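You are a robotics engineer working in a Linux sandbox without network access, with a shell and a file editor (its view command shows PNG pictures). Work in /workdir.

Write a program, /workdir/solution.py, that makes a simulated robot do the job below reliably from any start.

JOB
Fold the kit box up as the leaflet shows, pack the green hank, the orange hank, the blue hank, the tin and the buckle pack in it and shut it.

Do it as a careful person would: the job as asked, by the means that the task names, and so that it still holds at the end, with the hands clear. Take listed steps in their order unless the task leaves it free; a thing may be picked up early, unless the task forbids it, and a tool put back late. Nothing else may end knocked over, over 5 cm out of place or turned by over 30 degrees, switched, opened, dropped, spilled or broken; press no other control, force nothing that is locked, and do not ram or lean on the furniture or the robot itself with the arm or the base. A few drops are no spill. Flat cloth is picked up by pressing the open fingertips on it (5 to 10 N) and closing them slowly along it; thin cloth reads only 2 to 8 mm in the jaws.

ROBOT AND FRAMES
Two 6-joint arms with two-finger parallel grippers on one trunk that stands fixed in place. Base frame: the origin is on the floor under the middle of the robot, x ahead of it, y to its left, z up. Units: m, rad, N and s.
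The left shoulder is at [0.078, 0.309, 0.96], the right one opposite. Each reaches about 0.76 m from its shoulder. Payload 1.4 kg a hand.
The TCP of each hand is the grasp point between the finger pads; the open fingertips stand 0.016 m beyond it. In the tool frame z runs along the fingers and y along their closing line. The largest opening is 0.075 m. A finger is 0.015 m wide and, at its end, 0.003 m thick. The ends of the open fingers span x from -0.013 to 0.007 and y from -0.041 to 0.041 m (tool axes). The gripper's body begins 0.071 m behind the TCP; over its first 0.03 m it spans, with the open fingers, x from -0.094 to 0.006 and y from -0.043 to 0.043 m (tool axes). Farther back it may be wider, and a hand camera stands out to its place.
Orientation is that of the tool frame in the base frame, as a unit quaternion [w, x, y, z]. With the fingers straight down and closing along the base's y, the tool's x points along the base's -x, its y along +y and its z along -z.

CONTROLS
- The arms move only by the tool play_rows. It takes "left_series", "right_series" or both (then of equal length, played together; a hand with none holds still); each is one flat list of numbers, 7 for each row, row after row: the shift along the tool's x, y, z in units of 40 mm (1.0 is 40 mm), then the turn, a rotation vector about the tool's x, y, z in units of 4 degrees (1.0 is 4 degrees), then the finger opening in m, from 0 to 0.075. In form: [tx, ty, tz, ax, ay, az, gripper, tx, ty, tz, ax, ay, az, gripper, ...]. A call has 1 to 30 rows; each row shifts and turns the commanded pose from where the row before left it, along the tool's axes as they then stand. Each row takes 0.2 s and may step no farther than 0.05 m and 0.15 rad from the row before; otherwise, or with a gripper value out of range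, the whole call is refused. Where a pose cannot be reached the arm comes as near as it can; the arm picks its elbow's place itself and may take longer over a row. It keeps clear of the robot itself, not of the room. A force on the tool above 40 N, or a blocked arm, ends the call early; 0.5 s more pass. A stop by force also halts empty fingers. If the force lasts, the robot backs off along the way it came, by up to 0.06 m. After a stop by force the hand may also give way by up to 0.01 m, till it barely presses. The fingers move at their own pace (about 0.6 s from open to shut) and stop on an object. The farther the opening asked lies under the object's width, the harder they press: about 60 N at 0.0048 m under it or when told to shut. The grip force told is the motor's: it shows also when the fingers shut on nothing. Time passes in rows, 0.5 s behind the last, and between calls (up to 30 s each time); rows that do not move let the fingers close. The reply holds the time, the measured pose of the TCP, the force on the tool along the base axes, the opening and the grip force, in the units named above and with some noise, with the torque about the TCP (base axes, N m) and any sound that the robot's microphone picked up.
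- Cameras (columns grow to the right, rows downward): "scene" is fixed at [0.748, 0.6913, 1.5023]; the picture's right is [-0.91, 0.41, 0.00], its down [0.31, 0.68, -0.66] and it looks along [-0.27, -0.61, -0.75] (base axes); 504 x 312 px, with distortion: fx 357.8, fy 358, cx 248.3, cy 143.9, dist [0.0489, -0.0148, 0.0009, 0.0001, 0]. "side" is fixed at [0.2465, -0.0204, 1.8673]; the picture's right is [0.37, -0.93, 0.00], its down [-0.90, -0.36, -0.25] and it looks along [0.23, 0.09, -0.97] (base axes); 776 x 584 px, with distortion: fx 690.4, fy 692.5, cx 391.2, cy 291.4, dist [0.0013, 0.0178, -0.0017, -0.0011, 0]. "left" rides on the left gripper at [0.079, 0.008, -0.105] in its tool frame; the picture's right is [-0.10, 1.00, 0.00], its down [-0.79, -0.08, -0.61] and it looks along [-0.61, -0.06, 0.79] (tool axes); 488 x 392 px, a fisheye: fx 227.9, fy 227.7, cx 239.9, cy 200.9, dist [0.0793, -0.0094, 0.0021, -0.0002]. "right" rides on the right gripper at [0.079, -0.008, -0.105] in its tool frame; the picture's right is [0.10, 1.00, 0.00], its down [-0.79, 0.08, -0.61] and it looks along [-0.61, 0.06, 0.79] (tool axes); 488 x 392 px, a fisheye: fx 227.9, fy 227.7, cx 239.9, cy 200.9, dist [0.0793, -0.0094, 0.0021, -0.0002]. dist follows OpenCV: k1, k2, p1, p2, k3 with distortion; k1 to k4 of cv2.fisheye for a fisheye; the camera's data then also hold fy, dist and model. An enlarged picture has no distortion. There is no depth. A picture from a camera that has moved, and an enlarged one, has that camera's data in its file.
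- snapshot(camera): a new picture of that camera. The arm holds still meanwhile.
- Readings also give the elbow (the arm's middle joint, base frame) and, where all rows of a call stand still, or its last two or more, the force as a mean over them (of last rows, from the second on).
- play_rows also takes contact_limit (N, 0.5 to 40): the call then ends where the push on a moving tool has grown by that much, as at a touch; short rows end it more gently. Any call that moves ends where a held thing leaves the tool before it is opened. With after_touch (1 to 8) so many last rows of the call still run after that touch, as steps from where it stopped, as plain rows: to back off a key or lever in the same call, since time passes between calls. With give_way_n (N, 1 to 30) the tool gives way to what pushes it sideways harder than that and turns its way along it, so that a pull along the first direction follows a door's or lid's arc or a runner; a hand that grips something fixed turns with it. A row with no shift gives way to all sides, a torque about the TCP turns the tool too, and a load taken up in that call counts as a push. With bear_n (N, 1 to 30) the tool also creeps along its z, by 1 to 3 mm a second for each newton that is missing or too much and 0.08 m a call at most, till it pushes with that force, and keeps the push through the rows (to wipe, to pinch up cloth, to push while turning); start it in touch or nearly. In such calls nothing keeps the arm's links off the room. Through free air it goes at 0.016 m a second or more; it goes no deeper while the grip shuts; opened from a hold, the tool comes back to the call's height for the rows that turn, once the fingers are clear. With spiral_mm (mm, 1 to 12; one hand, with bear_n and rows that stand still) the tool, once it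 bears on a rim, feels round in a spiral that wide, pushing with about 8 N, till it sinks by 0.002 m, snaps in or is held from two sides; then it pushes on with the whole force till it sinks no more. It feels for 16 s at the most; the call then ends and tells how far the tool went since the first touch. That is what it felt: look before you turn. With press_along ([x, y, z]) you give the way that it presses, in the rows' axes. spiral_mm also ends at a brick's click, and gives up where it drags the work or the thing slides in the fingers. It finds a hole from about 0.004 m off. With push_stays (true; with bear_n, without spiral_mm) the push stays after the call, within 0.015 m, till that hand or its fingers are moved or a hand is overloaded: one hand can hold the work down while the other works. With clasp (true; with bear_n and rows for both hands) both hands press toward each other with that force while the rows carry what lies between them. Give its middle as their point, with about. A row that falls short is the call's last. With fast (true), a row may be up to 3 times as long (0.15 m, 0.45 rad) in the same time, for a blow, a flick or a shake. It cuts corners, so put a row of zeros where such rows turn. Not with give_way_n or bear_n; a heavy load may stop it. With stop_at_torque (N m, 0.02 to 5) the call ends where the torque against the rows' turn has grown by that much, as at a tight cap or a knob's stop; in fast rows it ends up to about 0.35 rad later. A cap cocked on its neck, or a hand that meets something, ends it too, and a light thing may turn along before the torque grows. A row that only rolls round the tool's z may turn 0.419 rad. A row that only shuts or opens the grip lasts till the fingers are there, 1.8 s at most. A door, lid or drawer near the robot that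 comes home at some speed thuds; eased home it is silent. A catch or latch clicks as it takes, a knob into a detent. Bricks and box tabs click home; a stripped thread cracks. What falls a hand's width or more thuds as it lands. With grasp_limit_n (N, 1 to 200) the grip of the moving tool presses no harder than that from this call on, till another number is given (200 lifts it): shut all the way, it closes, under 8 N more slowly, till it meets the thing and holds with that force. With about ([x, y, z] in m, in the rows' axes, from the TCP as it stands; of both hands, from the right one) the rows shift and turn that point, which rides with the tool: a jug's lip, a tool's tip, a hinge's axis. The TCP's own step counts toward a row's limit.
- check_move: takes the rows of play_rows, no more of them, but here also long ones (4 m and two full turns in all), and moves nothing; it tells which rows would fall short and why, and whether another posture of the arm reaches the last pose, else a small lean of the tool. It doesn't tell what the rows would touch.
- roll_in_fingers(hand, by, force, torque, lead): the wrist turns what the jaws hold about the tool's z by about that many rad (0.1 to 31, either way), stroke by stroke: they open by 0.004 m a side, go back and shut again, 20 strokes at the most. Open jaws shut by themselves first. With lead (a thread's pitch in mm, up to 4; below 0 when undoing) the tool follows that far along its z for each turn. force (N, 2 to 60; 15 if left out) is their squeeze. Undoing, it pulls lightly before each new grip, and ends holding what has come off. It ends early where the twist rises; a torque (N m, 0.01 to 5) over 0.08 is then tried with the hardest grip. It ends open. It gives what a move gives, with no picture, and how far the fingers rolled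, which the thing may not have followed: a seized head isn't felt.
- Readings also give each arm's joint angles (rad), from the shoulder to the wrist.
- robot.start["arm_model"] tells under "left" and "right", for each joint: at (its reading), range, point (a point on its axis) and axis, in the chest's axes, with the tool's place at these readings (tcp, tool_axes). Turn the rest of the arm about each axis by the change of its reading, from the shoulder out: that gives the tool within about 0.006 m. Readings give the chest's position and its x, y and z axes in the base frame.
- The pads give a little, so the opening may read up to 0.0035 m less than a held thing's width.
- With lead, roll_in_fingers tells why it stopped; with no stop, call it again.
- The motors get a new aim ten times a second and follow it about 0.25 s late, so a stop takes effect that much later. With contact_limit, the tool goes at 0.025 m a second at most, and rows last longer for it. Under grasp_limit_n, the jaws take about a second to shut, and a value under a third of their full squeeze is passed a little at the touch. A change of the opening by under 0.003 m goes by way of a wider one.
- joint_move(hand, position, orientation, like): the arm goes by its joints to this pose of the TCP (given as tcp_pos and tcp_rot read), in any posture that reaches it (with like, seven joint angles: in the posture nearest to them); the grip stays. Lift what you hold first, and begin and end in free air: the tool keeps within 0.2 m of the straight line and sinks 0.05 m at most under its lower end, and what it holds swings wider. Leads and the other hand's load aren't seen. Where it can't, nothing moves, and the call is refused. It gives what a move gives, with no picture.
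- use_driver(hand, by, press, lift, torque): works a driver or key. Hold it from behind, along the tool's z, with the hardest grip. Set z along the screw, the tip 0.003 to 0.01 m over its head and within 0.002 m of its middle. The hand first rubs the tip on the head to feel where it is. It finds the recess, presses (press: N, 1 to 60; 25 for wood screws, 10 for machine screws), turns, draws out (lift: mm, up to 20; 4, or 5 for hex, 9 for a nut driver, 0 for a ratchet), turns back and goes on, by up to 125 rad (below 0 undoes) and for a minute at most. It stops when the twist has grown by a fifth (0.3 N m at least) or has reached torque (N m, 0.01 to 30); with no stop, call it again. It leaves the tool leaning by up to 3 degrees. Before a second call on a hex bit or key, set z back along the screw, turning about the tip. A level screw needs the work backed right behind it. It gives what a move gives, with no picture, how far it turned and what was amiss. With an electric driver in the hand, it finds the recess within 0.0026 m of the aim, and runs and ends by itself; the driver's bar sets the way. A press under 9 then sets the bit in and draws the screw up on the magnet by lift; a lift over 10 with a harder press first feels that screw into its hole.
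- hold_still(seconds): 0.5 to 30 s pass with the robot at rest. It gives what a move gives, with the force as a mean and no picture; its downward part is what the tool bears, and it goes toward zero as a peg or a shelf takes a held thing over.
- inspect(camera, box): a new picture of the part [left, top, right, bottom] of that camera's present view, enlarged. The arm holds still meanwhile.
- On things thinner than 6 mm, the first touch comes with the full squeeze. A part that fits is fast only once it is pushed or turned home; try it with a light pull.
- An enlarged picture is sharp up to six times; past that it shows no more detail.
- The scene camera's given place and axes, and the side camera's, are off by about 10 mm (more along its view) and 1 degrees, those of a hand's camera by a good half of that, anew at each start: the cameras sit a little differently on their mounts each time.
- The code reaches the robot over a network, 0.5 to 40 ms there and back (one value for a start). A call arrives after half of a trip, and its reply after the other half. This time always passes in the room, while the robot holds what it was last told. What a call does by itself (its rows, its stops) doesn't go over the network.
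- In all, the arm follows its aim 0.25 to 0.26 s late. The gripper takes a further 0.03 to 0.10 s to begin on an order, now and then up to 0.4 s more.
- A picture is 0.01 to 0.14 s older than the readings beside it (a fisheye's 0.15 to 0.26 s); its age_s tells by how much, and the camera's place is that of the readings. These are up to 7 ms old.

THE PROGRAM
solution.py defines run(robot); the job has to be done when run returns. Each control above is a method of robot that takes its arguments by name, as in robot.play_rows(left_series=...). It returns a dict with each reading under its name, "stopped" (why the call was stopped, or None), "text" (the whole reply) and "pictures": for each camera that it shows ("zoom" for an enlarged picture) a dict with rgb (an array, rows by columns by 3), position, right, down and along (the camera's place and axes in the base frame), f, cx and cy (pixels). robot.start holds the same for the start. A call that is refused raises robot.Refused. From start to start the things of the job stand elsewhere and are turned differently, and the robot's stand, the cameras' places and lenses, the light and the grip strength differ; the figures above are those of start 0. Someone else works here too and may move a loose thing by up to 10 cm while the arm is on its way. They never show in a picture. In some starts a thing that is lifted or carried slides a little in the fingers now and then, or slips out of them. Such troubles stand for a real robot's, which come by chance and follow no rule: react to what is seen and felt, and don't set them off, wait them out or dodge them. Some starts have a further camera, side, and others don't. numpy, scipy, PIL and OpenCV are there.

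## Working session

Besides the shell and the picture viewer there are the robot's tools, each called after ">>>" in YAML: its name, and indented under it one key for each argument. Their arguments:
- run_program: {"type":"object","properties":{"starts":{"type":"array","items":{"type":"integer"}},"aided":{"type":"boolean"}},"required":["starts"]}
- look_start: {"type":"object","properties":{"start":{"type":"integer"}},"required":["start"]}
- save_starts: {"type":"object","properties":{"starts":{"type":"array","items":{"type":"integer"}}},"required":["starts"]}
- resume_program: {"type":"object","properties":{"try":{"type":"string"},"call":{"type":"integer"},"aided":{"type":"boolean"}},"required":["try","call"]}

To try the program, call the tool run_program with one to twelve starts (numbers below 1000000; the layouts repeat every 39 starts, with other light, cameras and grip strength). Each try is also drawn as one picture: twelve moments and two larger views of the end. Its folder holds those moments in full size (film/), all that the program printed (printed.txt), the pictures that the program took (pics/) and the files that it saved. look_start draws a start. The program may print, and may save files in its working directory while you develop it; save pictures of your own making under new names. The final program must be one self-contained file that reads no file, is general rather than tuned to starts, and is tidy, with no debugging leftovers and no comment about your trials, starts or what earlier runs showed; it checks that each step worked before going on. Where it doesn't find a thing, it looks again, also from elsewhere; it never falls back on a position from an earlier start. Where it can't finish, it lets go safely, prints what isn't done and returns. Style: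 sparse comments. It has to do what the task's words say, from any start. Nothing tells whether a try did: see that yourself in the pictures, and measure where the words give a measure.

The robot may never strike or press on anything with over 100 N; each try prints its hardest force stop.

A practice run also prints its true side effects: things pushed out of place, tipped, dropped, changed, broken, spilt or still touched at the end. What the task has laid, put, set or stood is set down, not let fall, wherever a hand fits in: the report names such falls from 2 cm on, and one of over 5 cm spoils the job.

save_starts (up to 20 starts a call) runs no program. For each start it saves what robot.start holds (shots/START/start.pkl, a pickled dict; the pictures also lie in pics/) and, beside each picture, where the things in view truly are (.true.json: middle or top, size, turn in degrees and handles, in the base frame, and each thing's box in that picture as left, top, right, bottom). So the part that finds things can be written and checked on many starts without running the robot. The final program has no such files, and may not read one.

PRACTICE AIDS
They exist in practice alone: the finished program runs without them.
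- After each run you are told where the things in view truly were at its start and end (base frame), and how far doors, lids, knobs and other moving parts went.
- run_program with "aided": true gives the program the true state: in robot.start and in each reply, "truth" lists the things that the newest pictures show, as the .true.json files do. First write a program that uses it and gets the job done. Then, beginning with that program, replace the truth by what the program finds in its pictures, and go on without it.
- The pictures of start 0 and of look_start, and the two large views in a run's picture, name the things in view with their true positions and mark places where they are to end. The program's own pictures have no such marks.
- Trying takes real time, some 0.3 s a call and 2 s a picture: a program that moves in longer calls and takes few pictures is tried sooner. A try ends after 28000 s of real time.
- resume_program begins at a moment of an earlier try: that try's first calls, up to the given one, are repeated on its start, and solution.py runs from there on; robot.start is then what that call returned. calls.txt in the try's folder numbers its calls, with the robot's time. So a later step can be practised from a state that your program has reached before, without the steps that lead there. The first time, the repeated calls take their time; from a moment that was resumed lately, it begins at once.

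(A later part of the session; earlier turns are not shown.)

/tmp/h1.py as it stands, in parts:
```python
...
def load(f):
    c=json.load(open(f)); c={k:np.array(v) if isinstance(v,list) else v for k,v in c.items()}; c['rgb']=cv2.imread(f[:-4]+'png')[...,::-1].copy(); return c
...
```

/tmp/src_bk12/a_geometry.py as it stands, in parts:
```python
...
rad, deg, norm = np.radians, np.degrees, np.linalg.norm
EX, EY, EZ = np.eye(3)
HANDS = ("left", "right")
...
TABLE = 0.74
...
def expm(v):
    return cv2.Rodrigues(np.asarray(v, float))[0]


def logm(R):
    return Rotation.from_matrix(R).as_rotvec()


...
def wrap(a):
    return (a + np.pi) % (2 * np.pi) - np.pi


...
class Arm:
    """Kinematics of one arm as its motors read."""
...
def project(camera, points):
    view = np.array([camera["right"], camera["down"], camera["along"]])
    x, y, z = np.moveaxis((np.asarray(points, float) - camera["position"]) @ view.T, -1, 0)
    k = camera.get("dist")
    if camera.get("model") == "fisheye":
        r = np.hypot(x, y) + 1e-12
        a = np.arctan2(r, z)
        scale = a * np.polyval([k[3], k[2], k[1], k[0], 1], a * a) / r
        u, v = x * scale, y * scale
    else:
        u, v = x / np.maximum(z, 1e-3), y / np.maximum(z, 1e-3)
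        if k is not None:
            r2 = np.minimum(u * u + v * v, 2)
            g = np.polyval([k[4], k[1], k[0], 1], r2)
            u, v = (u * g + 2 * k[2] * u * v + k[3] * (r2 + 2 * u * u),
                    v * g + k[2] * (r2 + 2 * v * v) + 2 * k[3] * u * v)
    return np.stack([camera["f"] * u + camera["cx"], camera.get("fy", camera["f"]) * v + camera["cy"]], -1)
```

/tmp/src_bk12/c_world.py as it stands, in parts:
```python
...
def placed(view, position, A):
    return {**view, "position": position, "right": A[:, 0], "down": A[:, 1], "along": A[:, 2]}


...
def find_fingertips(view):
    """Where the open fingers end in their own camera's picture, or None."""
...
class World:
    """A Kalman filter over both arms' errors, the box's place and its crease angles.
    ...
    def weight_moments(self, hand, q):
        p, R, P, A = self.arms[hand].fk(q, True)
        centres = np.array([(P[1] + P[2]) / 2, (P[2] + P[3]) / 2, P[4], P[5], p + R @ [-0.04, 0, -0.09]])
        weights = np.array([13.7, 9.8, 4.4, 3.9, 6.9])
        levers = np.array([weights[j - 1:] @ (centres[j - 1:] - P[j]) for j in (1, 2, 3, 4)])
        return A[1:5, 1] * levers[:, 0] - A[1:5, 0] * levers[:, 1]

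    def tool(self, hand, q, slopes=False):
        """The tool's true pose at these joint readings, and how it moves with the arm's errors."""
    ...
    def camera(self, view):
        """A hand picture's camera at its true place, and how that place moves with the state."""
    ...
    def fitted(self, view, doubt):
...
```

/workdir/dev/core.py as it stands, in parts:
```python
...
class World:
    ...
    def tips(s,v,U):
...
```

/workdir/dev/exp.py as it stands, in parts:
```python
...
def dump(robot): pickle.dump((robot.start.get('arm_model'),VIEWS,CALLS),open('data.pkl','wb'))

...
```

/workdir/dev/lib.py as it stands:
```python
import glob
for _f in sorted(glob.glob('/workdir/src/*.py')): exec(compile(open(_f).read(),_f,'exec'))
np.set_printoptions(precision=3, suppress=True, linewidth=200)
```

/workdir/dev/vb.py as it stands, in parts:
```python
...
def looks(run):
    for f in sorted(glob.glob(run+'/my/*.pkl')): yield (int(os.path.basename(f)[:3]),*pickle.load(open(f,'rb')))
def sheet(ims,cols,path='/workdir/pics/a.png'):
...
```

```bash
cd /workdir && cat > /tmp/h4.py <<'E'
import sys,json,glob
exec(open('/workdir/dev/h.py').read()); exec(open('/workdir/dev/mock.py').read())
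np.set_printoptions(linewidth=220,precision=2,suppress=True)
run='/workdir/runs/108_start1050'
d,x,P,mod=pickle.load(open(sorted(glob.glob(run+'/st/*.pkl'))[0],'rb'))
arms={h:Arm(mod[h],np.array([0,0,.96])) for h in HANDS}; w=World(arms)
for i in (1,17,26,29,33,36,50,52,54,56,58,60,62,64,66,75,76,77,79,81,83,85,87,88,89,91,93,95,105):
    v,x,P,T,prior=pickle.load(open(run+'/my/%03d.pkl'%i,'rb')); w.x=x
    p,R=w.tool('right',v['q']); p0,R0=arms['right'].fk(v['q'])
    b=[t for t in T if t['name']=='kit box']
    print(i,v['q'],'mom',w.weight_moments('right',v['q']),'p',(p*1e3).round(),'z',R[:,2],'dp',((p-p0)*1e3).round(),'age',v.get('age_s'),[(np.array(t['centre'][:2])*1e3,t['yaw']) for t in b])
E
python3 /tmp/h4.py; sed -n '/look 74/,/look 90/p' runs/108_start1050/log.txt | cut -c1-200; sed -n '/^33[0-9] /p' runs/108_start1050/calls.txt
```

```text
1 [ 0.33  0.28  1.49  1.25  1.53 -0.37] mom [7.78 5.42 0.35 0.02] p [ 399. -186.  983.] z [ 0.22  0.11 -0.97] dp [21. 14.  5.] age 0.179 [(array([485., 112.]), 144.0)]
17 [0.47 0.88 1.21 1.07 1.33 0.52] mom [11.48  4.97  0.11  0.17] p [423. -28. 828.] z [-0.01  0.25 -0.97] dp [13. 28.  0.] age 0.2 [(array([394.,  76.]), -172.0)]
26 [0.76 0.75 1.61 1.11 1.36 1.31] mom [ 9.65  3.91 -0.42  0.15] p [252.  10. 803.] z [-0.25 -0.   -0.97] dp [ 5. 27. -6.] age 0.194 [(array([400.,  75.]), -173.0)]
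29 [0.41 0.94 1.07 1.26 1.56 0.98] mom [11.67  4.9  -0.08  0.03] p [451. -69. 831.] z [ 0.02  0.   -1.  ] dp [17. 28. -1.] age 0.189 [(array([402.,  75.]), -172.0)]
33 [0.46 0.92 1.13 1.11 1.32 0.51] mom [11.71  5.04  0.12  0.18] p [433. -25. 832.] z [-0.    0.26 -0.97] dp [13. 29.  0.] age 0.182 [(array([402.,  75.]), -172.0)]
36 [ 0.28  0.31  1.47  1.38  1.5  -0.37] mom [7.77 5.17 0.1  0.04] p [ 379. -199.  979.] z [ 0.1   0.09 -0.99] dp [23. 20.  1.] age 0.171 [(array([386.,  72.]), -167.0)]
50 [ 0.66  1.02  0.98  0.83  1.75 -0.46] mom [12.83  5.66  0.68 -0.13] p [511.  24. 826.] z [ 0.46  0.13 -0.88] dp [ 6. 38. 13.] age 0.172 [(array([389.,  71.]), -167.0)]
52 [0.61 0.95 1.12 0.76 1.72 0.19] mom [12.42  5.59  0.69 -0.09] p [497.  15. 821.] z [ 0.45  0.13 -0.88] dp [ 8. 37. 13.] age 0.199 [(array([389.,  71.]), -167.0)]
54 [0.34 0.98 1.13 0.8  1.3  1.79] mom [12.42  5.45  0.6   0.2 ] p [553.  -6. 836.] z [ 0.24  0.37 -0.9 ] dp [10. 31. 15.] age 0.176 [(array([389.,  71.]), -167.0)]
56 [0.52 0.88 1.2  0.87 1.65 1.84] mom [11.88  5.4   0.51 -0.03] p [509.  20. 840.] z [ 0.33  0.09 -0.94] dp [10. 35. 16.] age 0.2 [(array([386.,  70.]), -168.0)]
58 [0.68 0.53 1.78 0.98 1.54 1.57] mom [ 8.64  4.35 -0.09  0.05] p [305. -19. 832.] z [ 0.    0.01 -1.  ] dp [10. 30.  2.] age 0.181 [(array([386.,  70.]), -168.0)]
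60 [0.66 0.65 1.44 1.2  1.55 0.63] mom [ 9.87  4.75 -0.12  0.03] p [330. -31. 865.] z [ 0. -0. -1.] dp [10. 30. -3.] age 0.175 [(array([386.,  70.]), -168.0)]
62 [ 0.64  0.37  2.01  0.79  1.26 -1.12] mom [7.41 4.38 0.11 0.18] p [308. -80. 831.] z [-0.09  0.3  -0.95] dp [14. 29.  4.] age 0.178 [(array([386.,  70.]), -168.0)]
64 [ 0.81  0.66  1.54  1.09  1.55 -0.97] mom [ 9.75  4.57 -0.11 -0.01] p [336. -30. 837.] z [ 0.  0. -1.] dp [ 8. 35.  0.] age 0.202 [(array([386.,  69.]), -168.0)]
66 [0.58 1.11 0.8  1.03 1.13 0.17] mom [13.05  5.54  0.49  0.28] p [450.  76. 834.] z [ 0.02  0.51 -0.86] dp [ 4. 34.  7.] age 0.175 [(array([386.,  69.]), -168.0)]
75 [0.08 1.31 0.7  1.36 1.2  1.59] mom [12.87  4.76 -0.22  0.26] p [ 544. -138.  771.] z [-0.12  0.33 -0.94] dp [18. 24. -2.] age 0.185 [(array([400.,  60.]), -177.0)]
76 [ 0.28  0.32  1.46  1.39  1.5  -0.38] mom [7.83 5.16 0.1  0.04] p [ 380. -198.  979.] z [ 0.1   0.09 -0.99] dp [23. 21.  1.] age 0.184 [(array([400.,  60.]), -177.0)]
77 [ 0.22  1.3   0.59  1.4   1.2  -1.4 ] mom [13.06  4.96 -0.09  0.21] p [ 548. -144.  771.] z [-0.1   0.33 -0.94] dp [23. 29.  1.] age 0.172 [(array([400.,  60.]), -177.0)]
79 [0.14 1.29 0.62 1.46 1.55 1.65] mom [12.89  4.81 -0.24  0.04] p [ 545. -159.  772.] z [-0.08 -0.02 -1.  ] dp [23. 26. -1.] age 0.179 [(array([400.,  60.]), -177.0)]
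81 [0.07 1.27 0.7  1.34 1.21 1.58] mom [12.91  4.88 -0.13  0.26] p [ 556. -142.  787.] z [-0.06  0.34 -0.94] dp [19. 24. -1.] age 0.192 [(array([400.,  60.]), -177.0)]
83 [ 0.23  1.32  0.59  1.41  1.2  -1.4 ] mom [13.05  4.9  -0.15  0.21] p [ 542. -146.  759.] z [-0.12  0.32 -0.94] dp [23. 29. -0.] age 0.179 [(array([400.,  60.]), -177.0)]
85 [0.14 1.27 0.66 1.44 1.55 1.65] mom [12.84  4.81 -0.22  0.04] p [ 545. -160.  775.] z [-0.07 -0.01 -1.  ] dp [23. 26. -1.] age 0.193 [(array([400.,  60.]), -177.0)]
87 [0.07 1.25 0.75 1.31 1.21 1.58] mom [12.83  4.87 -0.12  0.26] p [ 554. -142.  787.] z [-0.06  0.33 -0.94] dp [19. 24. -0.] age 0.189 [(array([400.,  60.]), -177.0)]
88 [0.07 0.75 1.52 0.73 1.22 1.61] mom [10.69  4.94  0.4   0.25] p [ 526. -147.  837.] z [ 0.22  0.36 -0.91] dp [18. 22. 10.] age 0.187 [(array([400.,  62.]), -176.0)]
89 [0.15 1.32 0.61 1.46 1.55 1.65] mom [12.91  4.77 -0.27  0.04] p [ 541. -156.  761.] z [-0.1  -0.02 -1.  ] dp [23. 26. -2.] age 0.185 [(array([400.,  62.]), -176.0)]
91 [ 0.19  1.29  0.6   1.43  1.2  -1.44] mom [12.99  4.91 -0.15  0.21] p [ 547. -164.  772.] z [-0.11  0.33 -0.94] dp [24. 28. -0.] age 0.185 [(array([400.,  62.]), -176.0)]
93 [0.07 1.28 0.7  1.34 1.21 1.58] mom [12.93  4.86 -0.14  0.26] p [ 554. -141.  780.] z [-0.07  0.33 -0.94] dp [19. 25. -1.] age 0.199 [(array([400.,  62.]), -176.0)]
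95 [ 0.19  1.3   0.61  1.41  1.2  -1.44] mom [12.99  4.89 -0.15  0.21] p [ 547. -164.  765.] z [-0.11  0.33 -0.94] dp [24. 28. -0.] age 0.195 [(array([400.,  62.]), -176.0)]
105 [0.07 1.34 0.63 1.38 1.21 1.58] mom [13.    4.82 -0.19  0.26] p [ 552. -140.  771.] z [-0.1   0.33 -0.94] dp [19. 24. -2.] age 0.2 [(array([400.,  62.]), -176.0)]
  look 74 left 0.77 {'front wall': 90, 'wall top': 89, 'inner wall': 90, 'left side': 90, 'left front ear': 90, 'left back ear': 96, 'right side': 90, 'right front ear': 89, 'right back ear': 96} [413
427 placed L tip 99 1 89 | miss 1 0 -1 | F 1 -0 -2 | w 40.2 g 0 stops so far: 2, the hardest at 40 N {'right side': 90, 'right back ear': 95, 'right front ear': 90, 'wall top': 87, 'inner wall': 92, '
  look 75 right 0.24 {'front wall': 90, 'wall top': 89, 'inner wall': 90, 'left side': 90, 'left front ear': 90, 'left back ear': 96, 'right side': 90, 'right front ear': 89, 'right back ear': 96} [41
TROUBLE raise the left wing the box is not as expected
  look 76 right 0.83 {'front wall': 90, 'wall top': 89, 'inner wall': 90, 'left side': 90, 'left front ear': 90, 'left back ear': 96, 'right side': 90, 'right front ear': 89, 'right back ear': 96, 'ri
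  look 77 right 0.23 {'front wall': 90, 'wall top': 89, 'inner wall': 90, 'left side': 90, 'left front ear': 90, 'left back ear': 96, 'right side': 90, 'right front ear': 89, 'right back ear': 96, 'ri
TROUBLE raise the left wing the box is not as expected
  look 78 right 0.83 {'front wall': 90, 'wall top': 89, 'inner wall': 90, 'left side': 90, 'left front ear': 90, 'left back ear': 96, 'right side': 90, 'right front ear': 89, 'right back ear': 96, 'ri
  look 79 right 0.24 {'front wall': 90, 'wall top': 89, 'inner wall': 90, 'left side': 90, 'left front ear': 90, 'left back ear': 96, 'right side': 90, 'right front ear': 89, 'right back ear': 96, 'ri
TROUBLE raise the left wing the box is not as expected
  look 80 right 0.83 {'front wall': 90, 'wall top': 89, 'inner wall': 90, 'left side': 90, 'left front ear': 90, 'left back ear': 96, 'right side': 90, 'right front ear': 89, 'right back ear': 96, 'ri
  look 81 right 0.49 {'front wall': 90, 'wall top': 89, 'inner wall': 90, 'left side': 90, 'left front ear': 90, 'left back ear': 96, 'right side': 90, 'right front ear': 89, 'right back ear': 96, 'ri
TROUBLE raise the left wing the box is not as expected
  look 82 right 0.84 {'front wall': 90, 'wall top': 89, 'inner wall': 90, 'left side': 90, 'left front ear': 90, 'left back ear': 96, 'right side': 90, 'right front ear': 89, 'right back ear': 96, 'ri
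  look 83 right 0.22 {'front wall': 90, 'wall top': 89, 'inner wall': 90, 'left side': 90, 'left front ear': 90, 'left back ear': 96, 'right side': 90, 'right front ear': 89, 'right back ear': 96, 'ri
TROUBLE raise the left wing the box is not as expected
  look 84 right 0.84 {'front wall': 90, 'wall top': 89, 'inner wall': 90, 'left side': 90, 'left front ear': 90, 'left back ear': 96, 'right side': 90, 'right front ear': 89, 'right back ear': 96, 'ri
  look 85 right 0.37 {'front wall': 90, 'wall top': 89, 'inner wall': 90, 'left side': 90, 'left front ear': 90, 'left back ear': 96, 'right side': 90, 'right front ear': 89, 'right back ear': 96, 'ri
TROUBLE raise the left wing the box is not as expected
  look 86 right 0.84 {'front wall': 90, 'wall top': 89, 'inner wall': 90, 'left side': 90, 'left front ear': 90, 'left back ear': 96, 'right side': 90, 'right front ear': 89, 'right back ear': 96, 'ri
  look 87 right 0.63 {'front wall': 90, 'wall top': 89, 'inner wall': 90, 'left side': 90, 'left front ear': 90, 'left back ear': 96, 'right side': 90, 'right front ear': 89, 'right back ear': 96, 'ri
  stroke left wing flip 1 lean 20 tilt 34 along 0 pin 23.0 shut 17.3
487 gripped R tip -114 226 4 | miss 6 1 -2 | F 7 0 23 | w 42.4 g 5 stops so far: 2, the hardest at 40 N {'left back ear': 96, 'right back ear': 95, 'left side': 90, 'wall top': 87} [(0.402, 0.06, -175
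  look 88 right 0.99 {'front wall': 90, 'wall top': 89, 'inner wall': 90, 'left side': 90, 'left front ear': 90, 'left back ear': 96, 'left wing': 1, 'right side': 90, 'right front ear': 89, 'right ba
493 after R tip -92 234 82 | miss 1 -0 1 | F -3 1 -2 | w 75.0 g 0 stops so far: 2, the hardest at 40 N {'left back ear': 96, 'right back ear': 95, 'left side': 90, 'wall top': 87} [(0.4, 0.062, -176.0
  look 89 right 0.36 {'front wall': 90, 'wall top': 89, 'inner wall': 90, 'left side': 90, 'left front ear': 90, 'left back ear': 96, 'left wing': 1, 'right side': 90, 'right front ear': 89, 'right ba
TROUBLE raise the left wing the box is not as expected
  look 90 right 0.85 {'front wall': 90, 'wall top': 89, 'inner wall': 90, 'left side': 90, 'left front ear': 90, 'left back ear': 96, 'right side': 90, 'right front ear': 89, 'right back ear': 96, 'ri
330 432.4 s play_rows
331 432.4 s snapshot
332 432.4 s snapshot
333 432.5 s check_move
334 434.2 s play_rows
335 434.2 s snapshot
336 434.2 s snapshot
337 435.4 s check_move
338 435.4 s check_move
339 437.3 s play_rows
```

```bash
mkdir -p /tmp/poses && cd /workdir && cat > dev/poses.py <<'E'
# measured true camera poses from aided runs
import sys,json,glob
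exec(open('/workdir/dev/h.py').read())
cv2.setNumThreads(1)
def poses(run):
    d,x,P,mod=pickle.load(open(sorted(glob.glob(run+'/st/*.pkl'))[0],'rb'))
    arms={h:Arm(mod[h],np.array([0,0,.96])) for h in HANDS}; w=World(arms); w.table=d['table']; out=[]; tips=[]
    for f in sorted(glob.glob(run+'/my/*.pkl')):
        v,x,P,T,prior=pickle.load(open(f,'rb'))
        b=[t for t in T or [] if t['name']=='kit box']
        if not b or abs(b[0].get('tilt',0))>1: continue
        k=HANDS.index(v['hand'])*22
        if v['opening']>.0735 and len(tips)<30:
            t=find_fingertips(v)
            if t is not None: tips.append((v['hand'],t,{a:c for a,c in v.items() if a!='rgb'}))
        best=None
        for s,a in ((.006,1.5),(.025,4)):
            w.x=x.copy(); w.P=np.zeros_like(P); w.P[BOX+3:,BOX+3:]=np.diag(P.diagonal()[BOX+3:]*4+1e-6); i=np.arange(k+16,k+22); w.P[i,i]=np.square([s]*3+[rad(a)]*3)
            r=w.fitted(v,0)
            if best is None or r[0]>best[0]: best=r
            if r[0]>.8: break
        if best[0]<.75: continue
        w.x,w.P=best[1:]; c,H=w.camera(v); C=H@w.P@H.T
        E=expm(EZ*(rad(b[0]['yaw'])-x[BOX+2])); A=E@np.c_[c['right'],c['down'],c['along']]
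        p=E@(c['position']-np.r_[x[BOX:BOX+2],TABLE])+np.r_[b[0]['centre'][:2],TABLE]; G=np.kron(np.eye(2),E)
        out.append(dict(n=int(f[-7:-4]),hand=v['hand'],q=v['q'],mount=v['mount'],axes=v['axes'],p=p,A=A,C=G@C@G.T,box=np.r_[b[0]['centre'][:2],TABLE],m=best[0],est=x[BOX:BOX+3],yaw=b[0]['yaw']))
    pickle.dump((mod,out,tips),open('/tmp/poses/'+os.path.basename(run)+'.pkl','wb')); print(run,len(out),flush=True)
for r in sys.argv[1:]: poses(r)
E
export OMP_NUM_THREADS=1 OPENBLAS_NUM_THREADS=1; nproc; time (ls -d runs/108_* runs/105_* runs/104_* | xargs -P 2 -n 2 python3 dev/poses.py); grep -n "class Arm" -A60 src/a_geometry.py | head -100
```

```text
1
runs/104_start168 92
runs/104_start166 101
runs/104_start170 102
runs/104_start167 105
runs/104_start204 41
runs/104_start199 107
runs/104_start232 105
runs/104_start200 99
runs/105_start243 92
runs/105_start250 93
runs/105_start249 97
runs/105_start252 104
runs/105_start253 116
runs/105_start255 97
runs/105_start256 88
runs/105_start254 98
runs/108_start1084 174
runs/108_start1045 200
runs/108_start1089 119
runs/108_start1050 97
99:class Arm:
100-    """Kinematics of one arm as its motors read."""
101-
102-    def __init__(self, model, chest):
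103-        self.q0 = np.array(model["at"])[JOINTS]
104-        self.limits = np.array(model["range"])[JOINTS]
105-        self.points = np.array(model["point"])[JOINTS] + chest
106-        self.axes = unit(np.array(model["axis"])[JOINTS])
107-        self.p = np.array(model["tcp"]) + chest
108-        u, _, v = np.linalg.svd(np.array(model["tool_axes"]).T)
109-        self.R = u @ v
110-        P, A = self.points, self.axes
111-        self.out = unit(np.cross(A[1], EZ))
112-        self.wrist = P[5] + A[5] * (A[5] @ (P[4] - P[5]))
113-        fore = unit(P[3] - P[2])
114-        bow = P[2] + 0.06 * turn(A[1], -76) @ fore
115-        nose = unit(P[4] - self.wrist)
116-        self.body = [(1, P[1] + (P[2] - P[1]) * s, 0.042) for s in (0.3, 0.55, 0.8)]
117-        self.body += [(2, P[2], 0.055), (2, bow, 0.055)]
118-        self.body += [(2, bow + (P[3] - bow) * s, 0.038) for s in (0.25, 0.45, 0.65)]
119-        self.body += [(2, P[3] - fore * 0.028 + np.cross(fore, A[1]) * 0.045, 0.04), (2, P[3], 0.047)]
120-        self.body += [(3, self.wrist + nose * 0.068, 0.035), (3, (P[3] + self.wrist) / 2 + nose * 0.05, 0.034),
121-                      (4, self.wrist, 0.038)]
122-
123-    def fk(self, q, full=False):
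124-        R, t, P, A = np.eye(3), np.zeros(3), [], []
125-        for point, axis, angle in zip(self.points, self.axes, q - self.q0):
126-            P.append(R @ point + t)
127-            A.append(R @ axis)
128-            E = expm(axis * angle)
129-            t, R = t + R @ (point - E @ point), R @ E
130-        pose = R @ self.p + t, R @ self.R
131-        return (*pose, np.array(P), np.array(A)) if full else pose
132-
133-    def jacobian(self, q):
134-        p, R, P, A = self.fk(q, True)
135-        return p, R, np.vstack([np.cross(A, p - P).T, A.T])
136-
137-    def ik(self, p, R):
138-        """Joint angles for many poses, and how far each stays inside the joints' ranges (rad)."""
139-        p, R = np.reshape(p, (-1, 3)), np.reshape(R, (-1, 3, 3))
140-        P, A = self.points, self.axes
141-        wrist = p + R @ (self.R.T @ (self.wrist - self.p)) - P[0]
142-        swing = wrap(np.arctan2(wrist[:, 1], wrist[:, 0]) - np.arctan2(self.out[1], self.out[0]))
143-        back = turns(EZ, -swing)
144-        M = back @ R @ self.R.T
145-
146-        def flat(v):
147-            return v @ self.out + 1j * v[..., 2]
148-
149-        z = M @ A[5]
150-        side = A[1] @ np.cross(A[4], A[5])
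151-        d5 = (np.arcsin(np.clip(z @ A[1], -1, 1)) - np.arcsin(A[1] @ A[5])) * np.sign(side)
152-        E5 = turns(A[4], d5)
153-        pitch = -np.angle(flat(z) / flat(E5 @ A[5]))
154-        rest = (turns(A[1], pitch) @ E5).transpose(0, 2, 1) @ M @ A[4]
155-        d6 = np.arctan2(np.cross(A[4], rest) @ A[5], rest @ A[4])
156-        goal = flat(np.einsum("nij,nj->ni", back, wrist) + P[0] - P[1]) - flat(self.wrist - P[3]) * np.exp(-1j * pitch)
157-        upper, fore = flat(P[2] - P[1]), flat(P[3] - P[2])
158-        cos = (abs(goal) ** 2 - abs(upper) ** 2 - abs(fore) ** 2) / (2 * abs(upper) * abs(fore))
159-        d3 = np.arccos(cos.clip(-1, 1)) + np.angle(fore / upper)
real	3m34.599s
user	6m45.137s
sys	0m6.944s
```

```bash
cd /workdir && cat > dev/batch.py <<'E'
import sys,json,glob
exec(open('/workdir/dev/h.py').read())
np.set_printoptions(linewidth=250,precision=1,suppress=True)
def load(run):
    mod,out,tips=pickle.load(open(run,'rb')); arms={h:Arm(mod[h],np.array([0,0,.96])) for h in HANDS}; return World(arms),out,tips
def resid(w,o):
    c,H=w.camera(o); A=np.c_[c['right'],c['down'],c['along']]
    r=np.r_[o['p']-c['position'],logm(o['A']@A.T)]
    g=np.r_[np.cross(EZ,o['p']-o['box']),EZ]
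    C=o['C']+np.diag(np.square([.001]*3+[.003]*3))+np.outer(g,g)*rad(.35)**2
    return r,H[:,:BOX],C
def solve(w,out,tips,sig,extra=None):
    n=0 if extra is None else len(extra(w,out[0])[1]); z=np.zeros(2*n)
    S=np.r_[sig,sig] if not n else np.r_[sig,sig,extra(w,out[0])[1],extra(w,out[0])[1]]
    w.x[:]=0
    for it in range(4):
        I=np.diag(1/S**2); b=-I@np.r_[w.x[:BOX],z]; R=[]
        for o in out:
            r,H,C=resid(w,o)
            if n:
                E=np.zeros((6,2*n)); k=HANDS.index(o['hand'])*n; E[:,k:k+n]=extra(w,o)[0]; r=r-E@z; H=np.c_[H,E]
            W=np.linalg.inv(C); m=r@W@r; R.append((r,m)); W=W/(1+m/20*(it>1)); I+=H.T@W@H; b+=H.T@W@r
        for h,t,v in tips[:12]:
            k=HANDS.index(h)*22+16; e=w.x[k:k+6]
            ex=lambda e:project(placed(v,v['mount']+e[:3],expm(e[3:])@v['axes']),APEXES).ravel()
            H=np.zeros((4,len(S))); H[:,k:k+6]=np.array([(ex(e+d)-ex(e))/1e-5 for d in np.eye(6)*1e-5]).T
            I+=H.T@H/.5; b+=H.T@(t.ravel()-ex(e))/.5
        d=np.linalg.solve(I,b); w.x[:BOX]+=d[:BOX]; z+=d[BOX:]
    return w.x[:BOX].copy(),z,R
SIG=np.sqrt(World({}).P.diagonal())[:22]
WIDE=SIG.copy(); WIDE[:3]=.03; WIDE[3:6]=.06
if __name__=='__main__':
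  for run in sorted(glob.glob('/tmp/poses/*.pkl')):
    w,out,tips=load(run); x,_,R=solve(w,out,tips,WIDE); st=int(run.split('start')[1][:-4])
    off=np.median([np.r_[(o['est'][:2]-o['box'][:2])*1e3,deg(wrap(o['est'][2]-rad(o['yaw'])))] for o in out],0)
    for k,h in enumerate(HANDS):
        e=x[k*22:][:22]; m=[r[1] for r,o in zip(R,out) if o['hand']==h]
        print('%4d %2d'%(st,st%39),h[0],'j',deg(e[:6]),'sag',e[6:10]/SIG[6:10],'foot',e[10:13]*1e3,deg(e[13:16]),'cam',e[16:19]*1e3,deg(e[19:]),'chi',np.percentile(m,[50,90,100]).round(),off if k else '')
E
python3 dev/batch.py
```

```text
 166 10 l j [-0.6  2.5 -1.4  5.5 -0.9 -2.4] sag [-0.4  0.   1.3  1.1] foot [18.1 -1.2 -2.3] [ 0.3 -0.9  0. ] cam [-5.  -0.2  1.3] [-0.5 -0.3  0.1] chi [  3.   8. 280.] 
 166 10 r j [-0.9  0.7  0.3  1.  -2.2  2.5] sag [0.3 0.1 1.2 1.1] foot [ 5.2 -3.8 -1.1] [-0.2 -1.4 -0. ] cam [-1.5  1.6  4.9] [-0.6 -0.3  0.5] chi [2. 4. 7.] [-13.8  11.3   1.3]
 167 11 l j [0.2 1.5 0.2 2.5 1.1 0.6] sag [ 0.2 -0.1  1.   1.2] foot [12.9 -0.  -1. ] [ 0.2 -1.5 -0. ] cam [ 6.7  4.4 -7.6] [-0.3  0.3  0.8] chi [ 2.  4. 59.] 
 167 11 r j [ 0.3  0.7  0.1  0.4  1.4 -0.4] sag [ 0.4 -0.   1.2  0.8] foot [ 2.5  0.9 -0.6] [ 0.  -1.2  0. ] cam [-0.6 -0.9 -2. ] [-0.5 -0.3  0.1] chi [2. 4. 6.] [-8.9  3.4  0.8]
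 168 12 l j [-0.2  0.7  0.4  0.4 -0.8  0.6] sag [ 0.5 -0.4  0.6  1.1] foot [ 2.7  2.2 -0.3] [ 0.1 -1.3  0. ] cam [ 7.9 -5.  -3. ] [-0.1 -0.2  0.3] chi [2. 4. 9.] 
 168 12 r j [-0.8  1.   0.3 -0.  -2.7 -3.5] sag [ 0.3 -0.4  1.4  1.2] foot [ 0.9 -0.1 -0.7] [-0.2 -1.4 -0. ] cam [12.1  1.3 -7. ] [ 0.1 -0.4  0. ] chi [2. 5. 8.] [-0.2 -1.4  0.2]
 170 14 l j [ 0.5  0.8 -0.1  1.3  1.5  2.7] sag [0.3 0.5 1.  1.5] foot [ 5.2  0.  -0.9] [-0.2 -1.1 -0. ] cam [ 2.3  3.  -8.5] [ 0.4 -0.3  0.8] chi [2. 3. 6.] 
 170 14 r j [-0.2  0.4  0.8  0.1 -0.8 -1.5] sag [ 0.6 -0.6  1.4  1. ] foot [ 3.2  0.3 -0. ] [ 0.  -1.1  0. ] cam [2.9 1.1 2.2] [-0.2  0.1  0.1] chi [ 2.  7. 15.] [-3.7  1.2  0.2]
 199  4 l j [ 0.4 -1.1  0.4 -3.8  0.1  2. ] sag [1.  0.7 0.8 1.3] foot [-14.    2.   -1.6] [ 0.3 -0.5 -0. ] cam [ 5.8  1.3 -5.6] [0.3 0.5 0.3] chi [ 2.  6. 10.] 
 199  4 r j [-0.4 -0.   0.7 -1.  -1.5 -0.9] sag [0.8 0.2 0.8 0.9] foot [-0.6 -0.4 -0.4] [-0.1 -1.3 -0. ] cam [ 7.5 -0.1 -2.3] [-0.9  0.1 -0.2] chi [ 2.  4. 58.] [10.1 -8.3 -1.3]
 200  5 l j [-0.4  0.7  0.2  1.3 -0.9 -4. ] sag [ 0.3 -0.   0.9  1.2] foot [ 5.7 -0.3 -1.1] [ 0.2 -1.2  0. ] cam [ 3.6 -0.4 -2.9] [ 0.2  0.  -0.8] chi [2. 5. 7.] 
 200  5 r j [ 0.3 -0.7 -0.  -2.5  0.2 -3.9] sag [1.  0.1 0.8 1.3] foot [-10.    1.1  -0.8] [ 0.  -0.7  0. ] cam [-10.3  -3.7   9. ] [-0.1 -0.5 -0.3] chi [ 2.  6. 19.] [4.1 6.5 1.3]
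 204  9 l j [ 0.1  0.   0.4 -0.5  0.1 -0.7] sag [ 0.3  0.1 -0.3  0.5] foot [-0.2 -0.5  0. ] [ 0.1 -0.3 -0. ] cam [-1.   4.5 -2.6] [-1.  -0.6 -0.2] chi [1. 2. 2.] 
 204  9 r j [ 0.   1.1 -0.6  1.   0.1  1.1] sag [ 0.  -0.2  1.3  1.1] foot [ 1.7 -2.  -1.3] [ 0.2 -0.8  0. ] cam [ 4.7 -3.   1.2] [ 0.1 -0.4 -0.4] chi [ 2.  4. 37.] [ 1.7  0.8 -0.6]
 232 37 l j [-0.7  0.2  0.  -0.3 -1.9  1.7] sag [0.5 0.4 1.  1.7] foot [-0.3  0.2 -1.4] [ 0. -1.  0.] cam [-2.  -0.6  2.6] [0.5 0.  0.6] chi [1. 4. 7.] 
 232 37 r j [-0.7  0.5  0.6 -1.2 -2.6 -1. ] sag [ 0.5 -0.4  1.1  1. ] foot [-2.9 -2.5 -0.3] [-0.3 -1.5 -0. ] cam [-2.8 -0.4 -5.3] [-0.1  0.4  0.3] chi [2. 4. 8.] [3.2 1.8 0.2]
 243  9 l j [-0.1  0.6 -0.2 -0.4 -0.2 -1.3] sag [0.3 0.4 0.8 1. ] foot [-0.6 -1.6 -1.1] [-0.  -0.8 -0. ] cam [ 4.8  7.7 -6.3] [-0.4 -0.  -0.3] chi [2. 3. 4.] 
 243  9 r j [-0.   0.7 -0.3  0.9 -0.   1. ] sag [ 0.3 -0.5  1.3  1.3] foot [ 2.  -1.3  0.1] [ 0.  -0.5 -0. ] cam [ 6.6  1.8 -2.6] [ 0.6  0.1 -0.2] chi [1. 4. 6.] [-0.5  0.  -0.4]
 249 15 l j [-1.1 -0.5  0.3 -3.5 -2.6  3.6] sag [0.9 0.3 0.6 1.4] foot [-12.    3.   -1.5] [ 0.1 -1.1  0. ] cam [-4.9 -1.2 -3.6] [ 0.6  0.3 -0.5] chi [2. 6. 9.] 
 249 15 r j [ 0.2  0.2 -0.1 -1.8  0.2 -1.8] sag [ 0.4 -0.1  1.   1.1] foot [-7.3 -0.8  0.2] [ 0.  -0.7  0. ] cam [-1.8  3.7 -1.4] [-0.2  0.3  0.4] chi [ 2.  5. 18.] [11.7 -5.9 -0.8]
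 250 16 l j [-0.2  0.8 -0.1  1.7 -0.2  3.1] sag [0.3 0.4 1.  1.1] foot [ 7.9  1.3 -0.5] [ 0.2 -1.   0. ] cam [ 3.2  4.8 -4.4] [-0.3  0.1  1. ] chi [2. 4. 7.] 
 250 16 r j [-0.6 -0.5  0.8 -2.3 -2.2 -2.1] sag [ 0.8 -0.3  1.   1.1] foot [-7.6 -1.4 -0.3] [-0.2 -0.8 -0. ] cam [-4.3 -1.5 10.9] [ 0.5 -1.1 -0.6] chi [ 2.  4. 11.] [3.4 6.5 1.3]
 252 18 l j [-0.4  1.   0.1 -1.6 -0.7  1.6] sag [0.5 0.1 1.  1.1] foot [-5.5 -0.5 -1.4] [-0.  -1.6  0. ] cam [-2.5  0.3 -2.1] [-0.5 -0.4 -0. ] chi [1. 4. 6.] 
 252 18 r j [ 0.5  1.1 -0.2  1.8  1.6  1.7] sag [ 0.2 -0.1  1.4  1.1] foot [ 6.7 -0.1 -1.1] [-0.1 -1.2  0. ] cam [ 4.5 -0.4 -2.9] [-0.  -0.6 -0.2] chi [2. 3. 5.] [-1.1 -8.4 -1.5]
 253 19 l j [-0.5 -0.8  0.4 -1.6 -1.4  0.8] sag [0.7 0.2 0.7 1. ] foot [-5.9  0.9 -0.4] [-0.  -0.2  0. ] cam [ 5.5  4.8 -3.2] [-0.3 -0.2 -0.3] chi [2. 4. 6.] 
 253 19 r j [-0.1  1.2 -0.9  6.8 -0.1  2.5] sag [0.  0.2 1.5 0.4] foot [22.3 -3.3 -2.3] [ 0.5 -0.1 -0. ] cam [-3.3  5.6 11. ] [ 0.   0.2 -0.5] chi [   4.   12. 1048.] [-11.7 -15.8  -3.2]
 254 20 l j [-0.2  0.6 -0.1  0.5 -0.4 -0. ] sag [0.3 0.3 0.9 1.4] foot [ 2.5  1.  -0.7] [ 0.2 -1.   0. ] cam [-7.2 -0.7  3.5] [-0.  -0.3 -0.3] chi [2. 5. 6.] 
 254 20 r j [-0.2  0.5  0.4 -0.2 -0.7  0.6] sag [ 0.6 -0.1  0.7  1. ] foot [ 1.3 -1.2 -1.1] [ 0.1 -1.4 -0. ] cam [ 2.2  2.2 -0.2] [-0.2 -0.4  0.1] chi [2. 4. 8.] [-0.8  0.6  0.2]
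 255 21 l j [-0.3  1.1 -0.7  2.1 -0.7  0.6] sag [-0.   0.2  0.9  1. ] foot [ 6.7 -0.1 -2.1] [-0.  -0.7  0. ] cam [ 1.1 -0.4  0.2] [-0.3 -0.3 -0. ] chi [2. 4. 8.] 
 255 21 r j [ 0.1  0.9 -0.5  0.3  0.9 -3.5] sag [ 0.4 -0.   1.   1.3] foot [ 1.1  3.7 -0.6] [ 0. -1.  0.] cam [-0.2 -2.7 -9.5] [-0.2 -0.4  0.4] chi [ 2.  4. 39.] [-2.9 -0.8  0.3]
 256 22 l j [ 0.9 -1.8  0.5 -4.4  1.7 -1.2] sag [1.2 0.4 1.  1.3] foot [-16.7   1.5  -0.6] [-0.1 -0.2 -0. ] cam [  6.7  -0.8 -11.6] [-0.1 -0.7 -0.9] chi [ 2.  8. 19.] 
 256 22 r j [ 0.2  1.1 -0.4  2.   1.4 -0.3] sag [ 0.3 -0.2  1.   1.1] foot [ 6.1  2.  -1.7] [ 0.1 -1.2  0. ] cam [ 0.5  2.3 -0.3] [-0.2 -0.2 -0.1] chi [3. 4. 8.] [  6.  -16.1  -2.3]
1045 31 l j [ 0.   1.4 -0.4  1.6  0.9  2.2] sag [0.1 0.4 0.9 1.7] foot [ 7.8 -1.5 -1.4] [ 0.  -1.1  0. ] cam [ 0.5  1.3 -3. ] [ 0.5  0.1 -0.1] chi [2. 4. 6.] 
1045 31 r j [0.9 0.1 0.  0.8 3.4 2.9] sag [ 0.6 -0.7  1.4  0.6] foot [ 1.5  0.8 -1.1] [ 0.2 -0.6  0. ] cam [-5.9 -3.1  7.8] [ 0.  -0.5 -0.5] chi [1. 4. 7.] [-3.7  2.4  0.3]
1050 36 l j [-1.  -0.1  0.3  0.3 -3.1 -2. ] sag [0.6 0.2 0.8 0.9] foot [ 3.8  0.5 -0.7] [ 0.2 -0.6  0. ] cam [ 4.   3.5 -4.3] [ 0.4 -0.1 -0.2] chi [2. 4. 9.] 
1050 36 r j [  0.8  -2.6   4.3 -10.4  -0.9   0.7] sag [-2.9  2.9  6.5 -0.3] foot [-12.7  -6.2  -2.3] [-2.  -1.3  0. ] cam [ 7.4  6.3 -1.4] [-0.4  0.2 -0.5] chi [ 86. 352. 636.] [11.9 16.8  2.7]
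1084 31 l j [-0.   1.4 -0.3  1.5  1.2  1.8] sag [0.1 0.4 0.7 1.1] foot [ 5.  -1.8 -1.2] [-0.1 -1.1  0. ] cam [-6.7  0.2  3.9] [-0.1  0.  -0.1] chi [2. 4. 6.] 
1084 31 r j [1.1 0.2 0.1 0.9 3.5 2.8] sag [ 0.7 -0.9  1.7  0.5] foot [ 2.8  1.  -1.9] [ 0.2 -0.7  0. ] cam [1.9 1.1 3.3] [ 0.1 -0.6  0.1] chi [1. 3. 8.] [-3.3 -0.4 -0.2]
1089 36 l j [-0.9  0.   0.3  0.3 -3.2 -2. ] sag [0.5 0.2 0.9 1. ] foot [ 4.2  0.6 -0.5] [ 0.3 -0.7  0. ] cam [-7.7  4.5  1.6] [-0.4 -0.2  0.2] chi [2. 3. 7.] 
1089 36 r j [ 0.6 -3.1  1.7 -8.4  1.4 -0.2] sag [1.6 1.  0.9 1.3] foot [-27.9  -1.2  -1.5] [ 0.5 -0.2  0. ] cam [-3.4 -3.8 -0.7] [ 0.1 -0.5  0.4] chi [  4. 110. 801.] [11.6 17.9  2.9]
```

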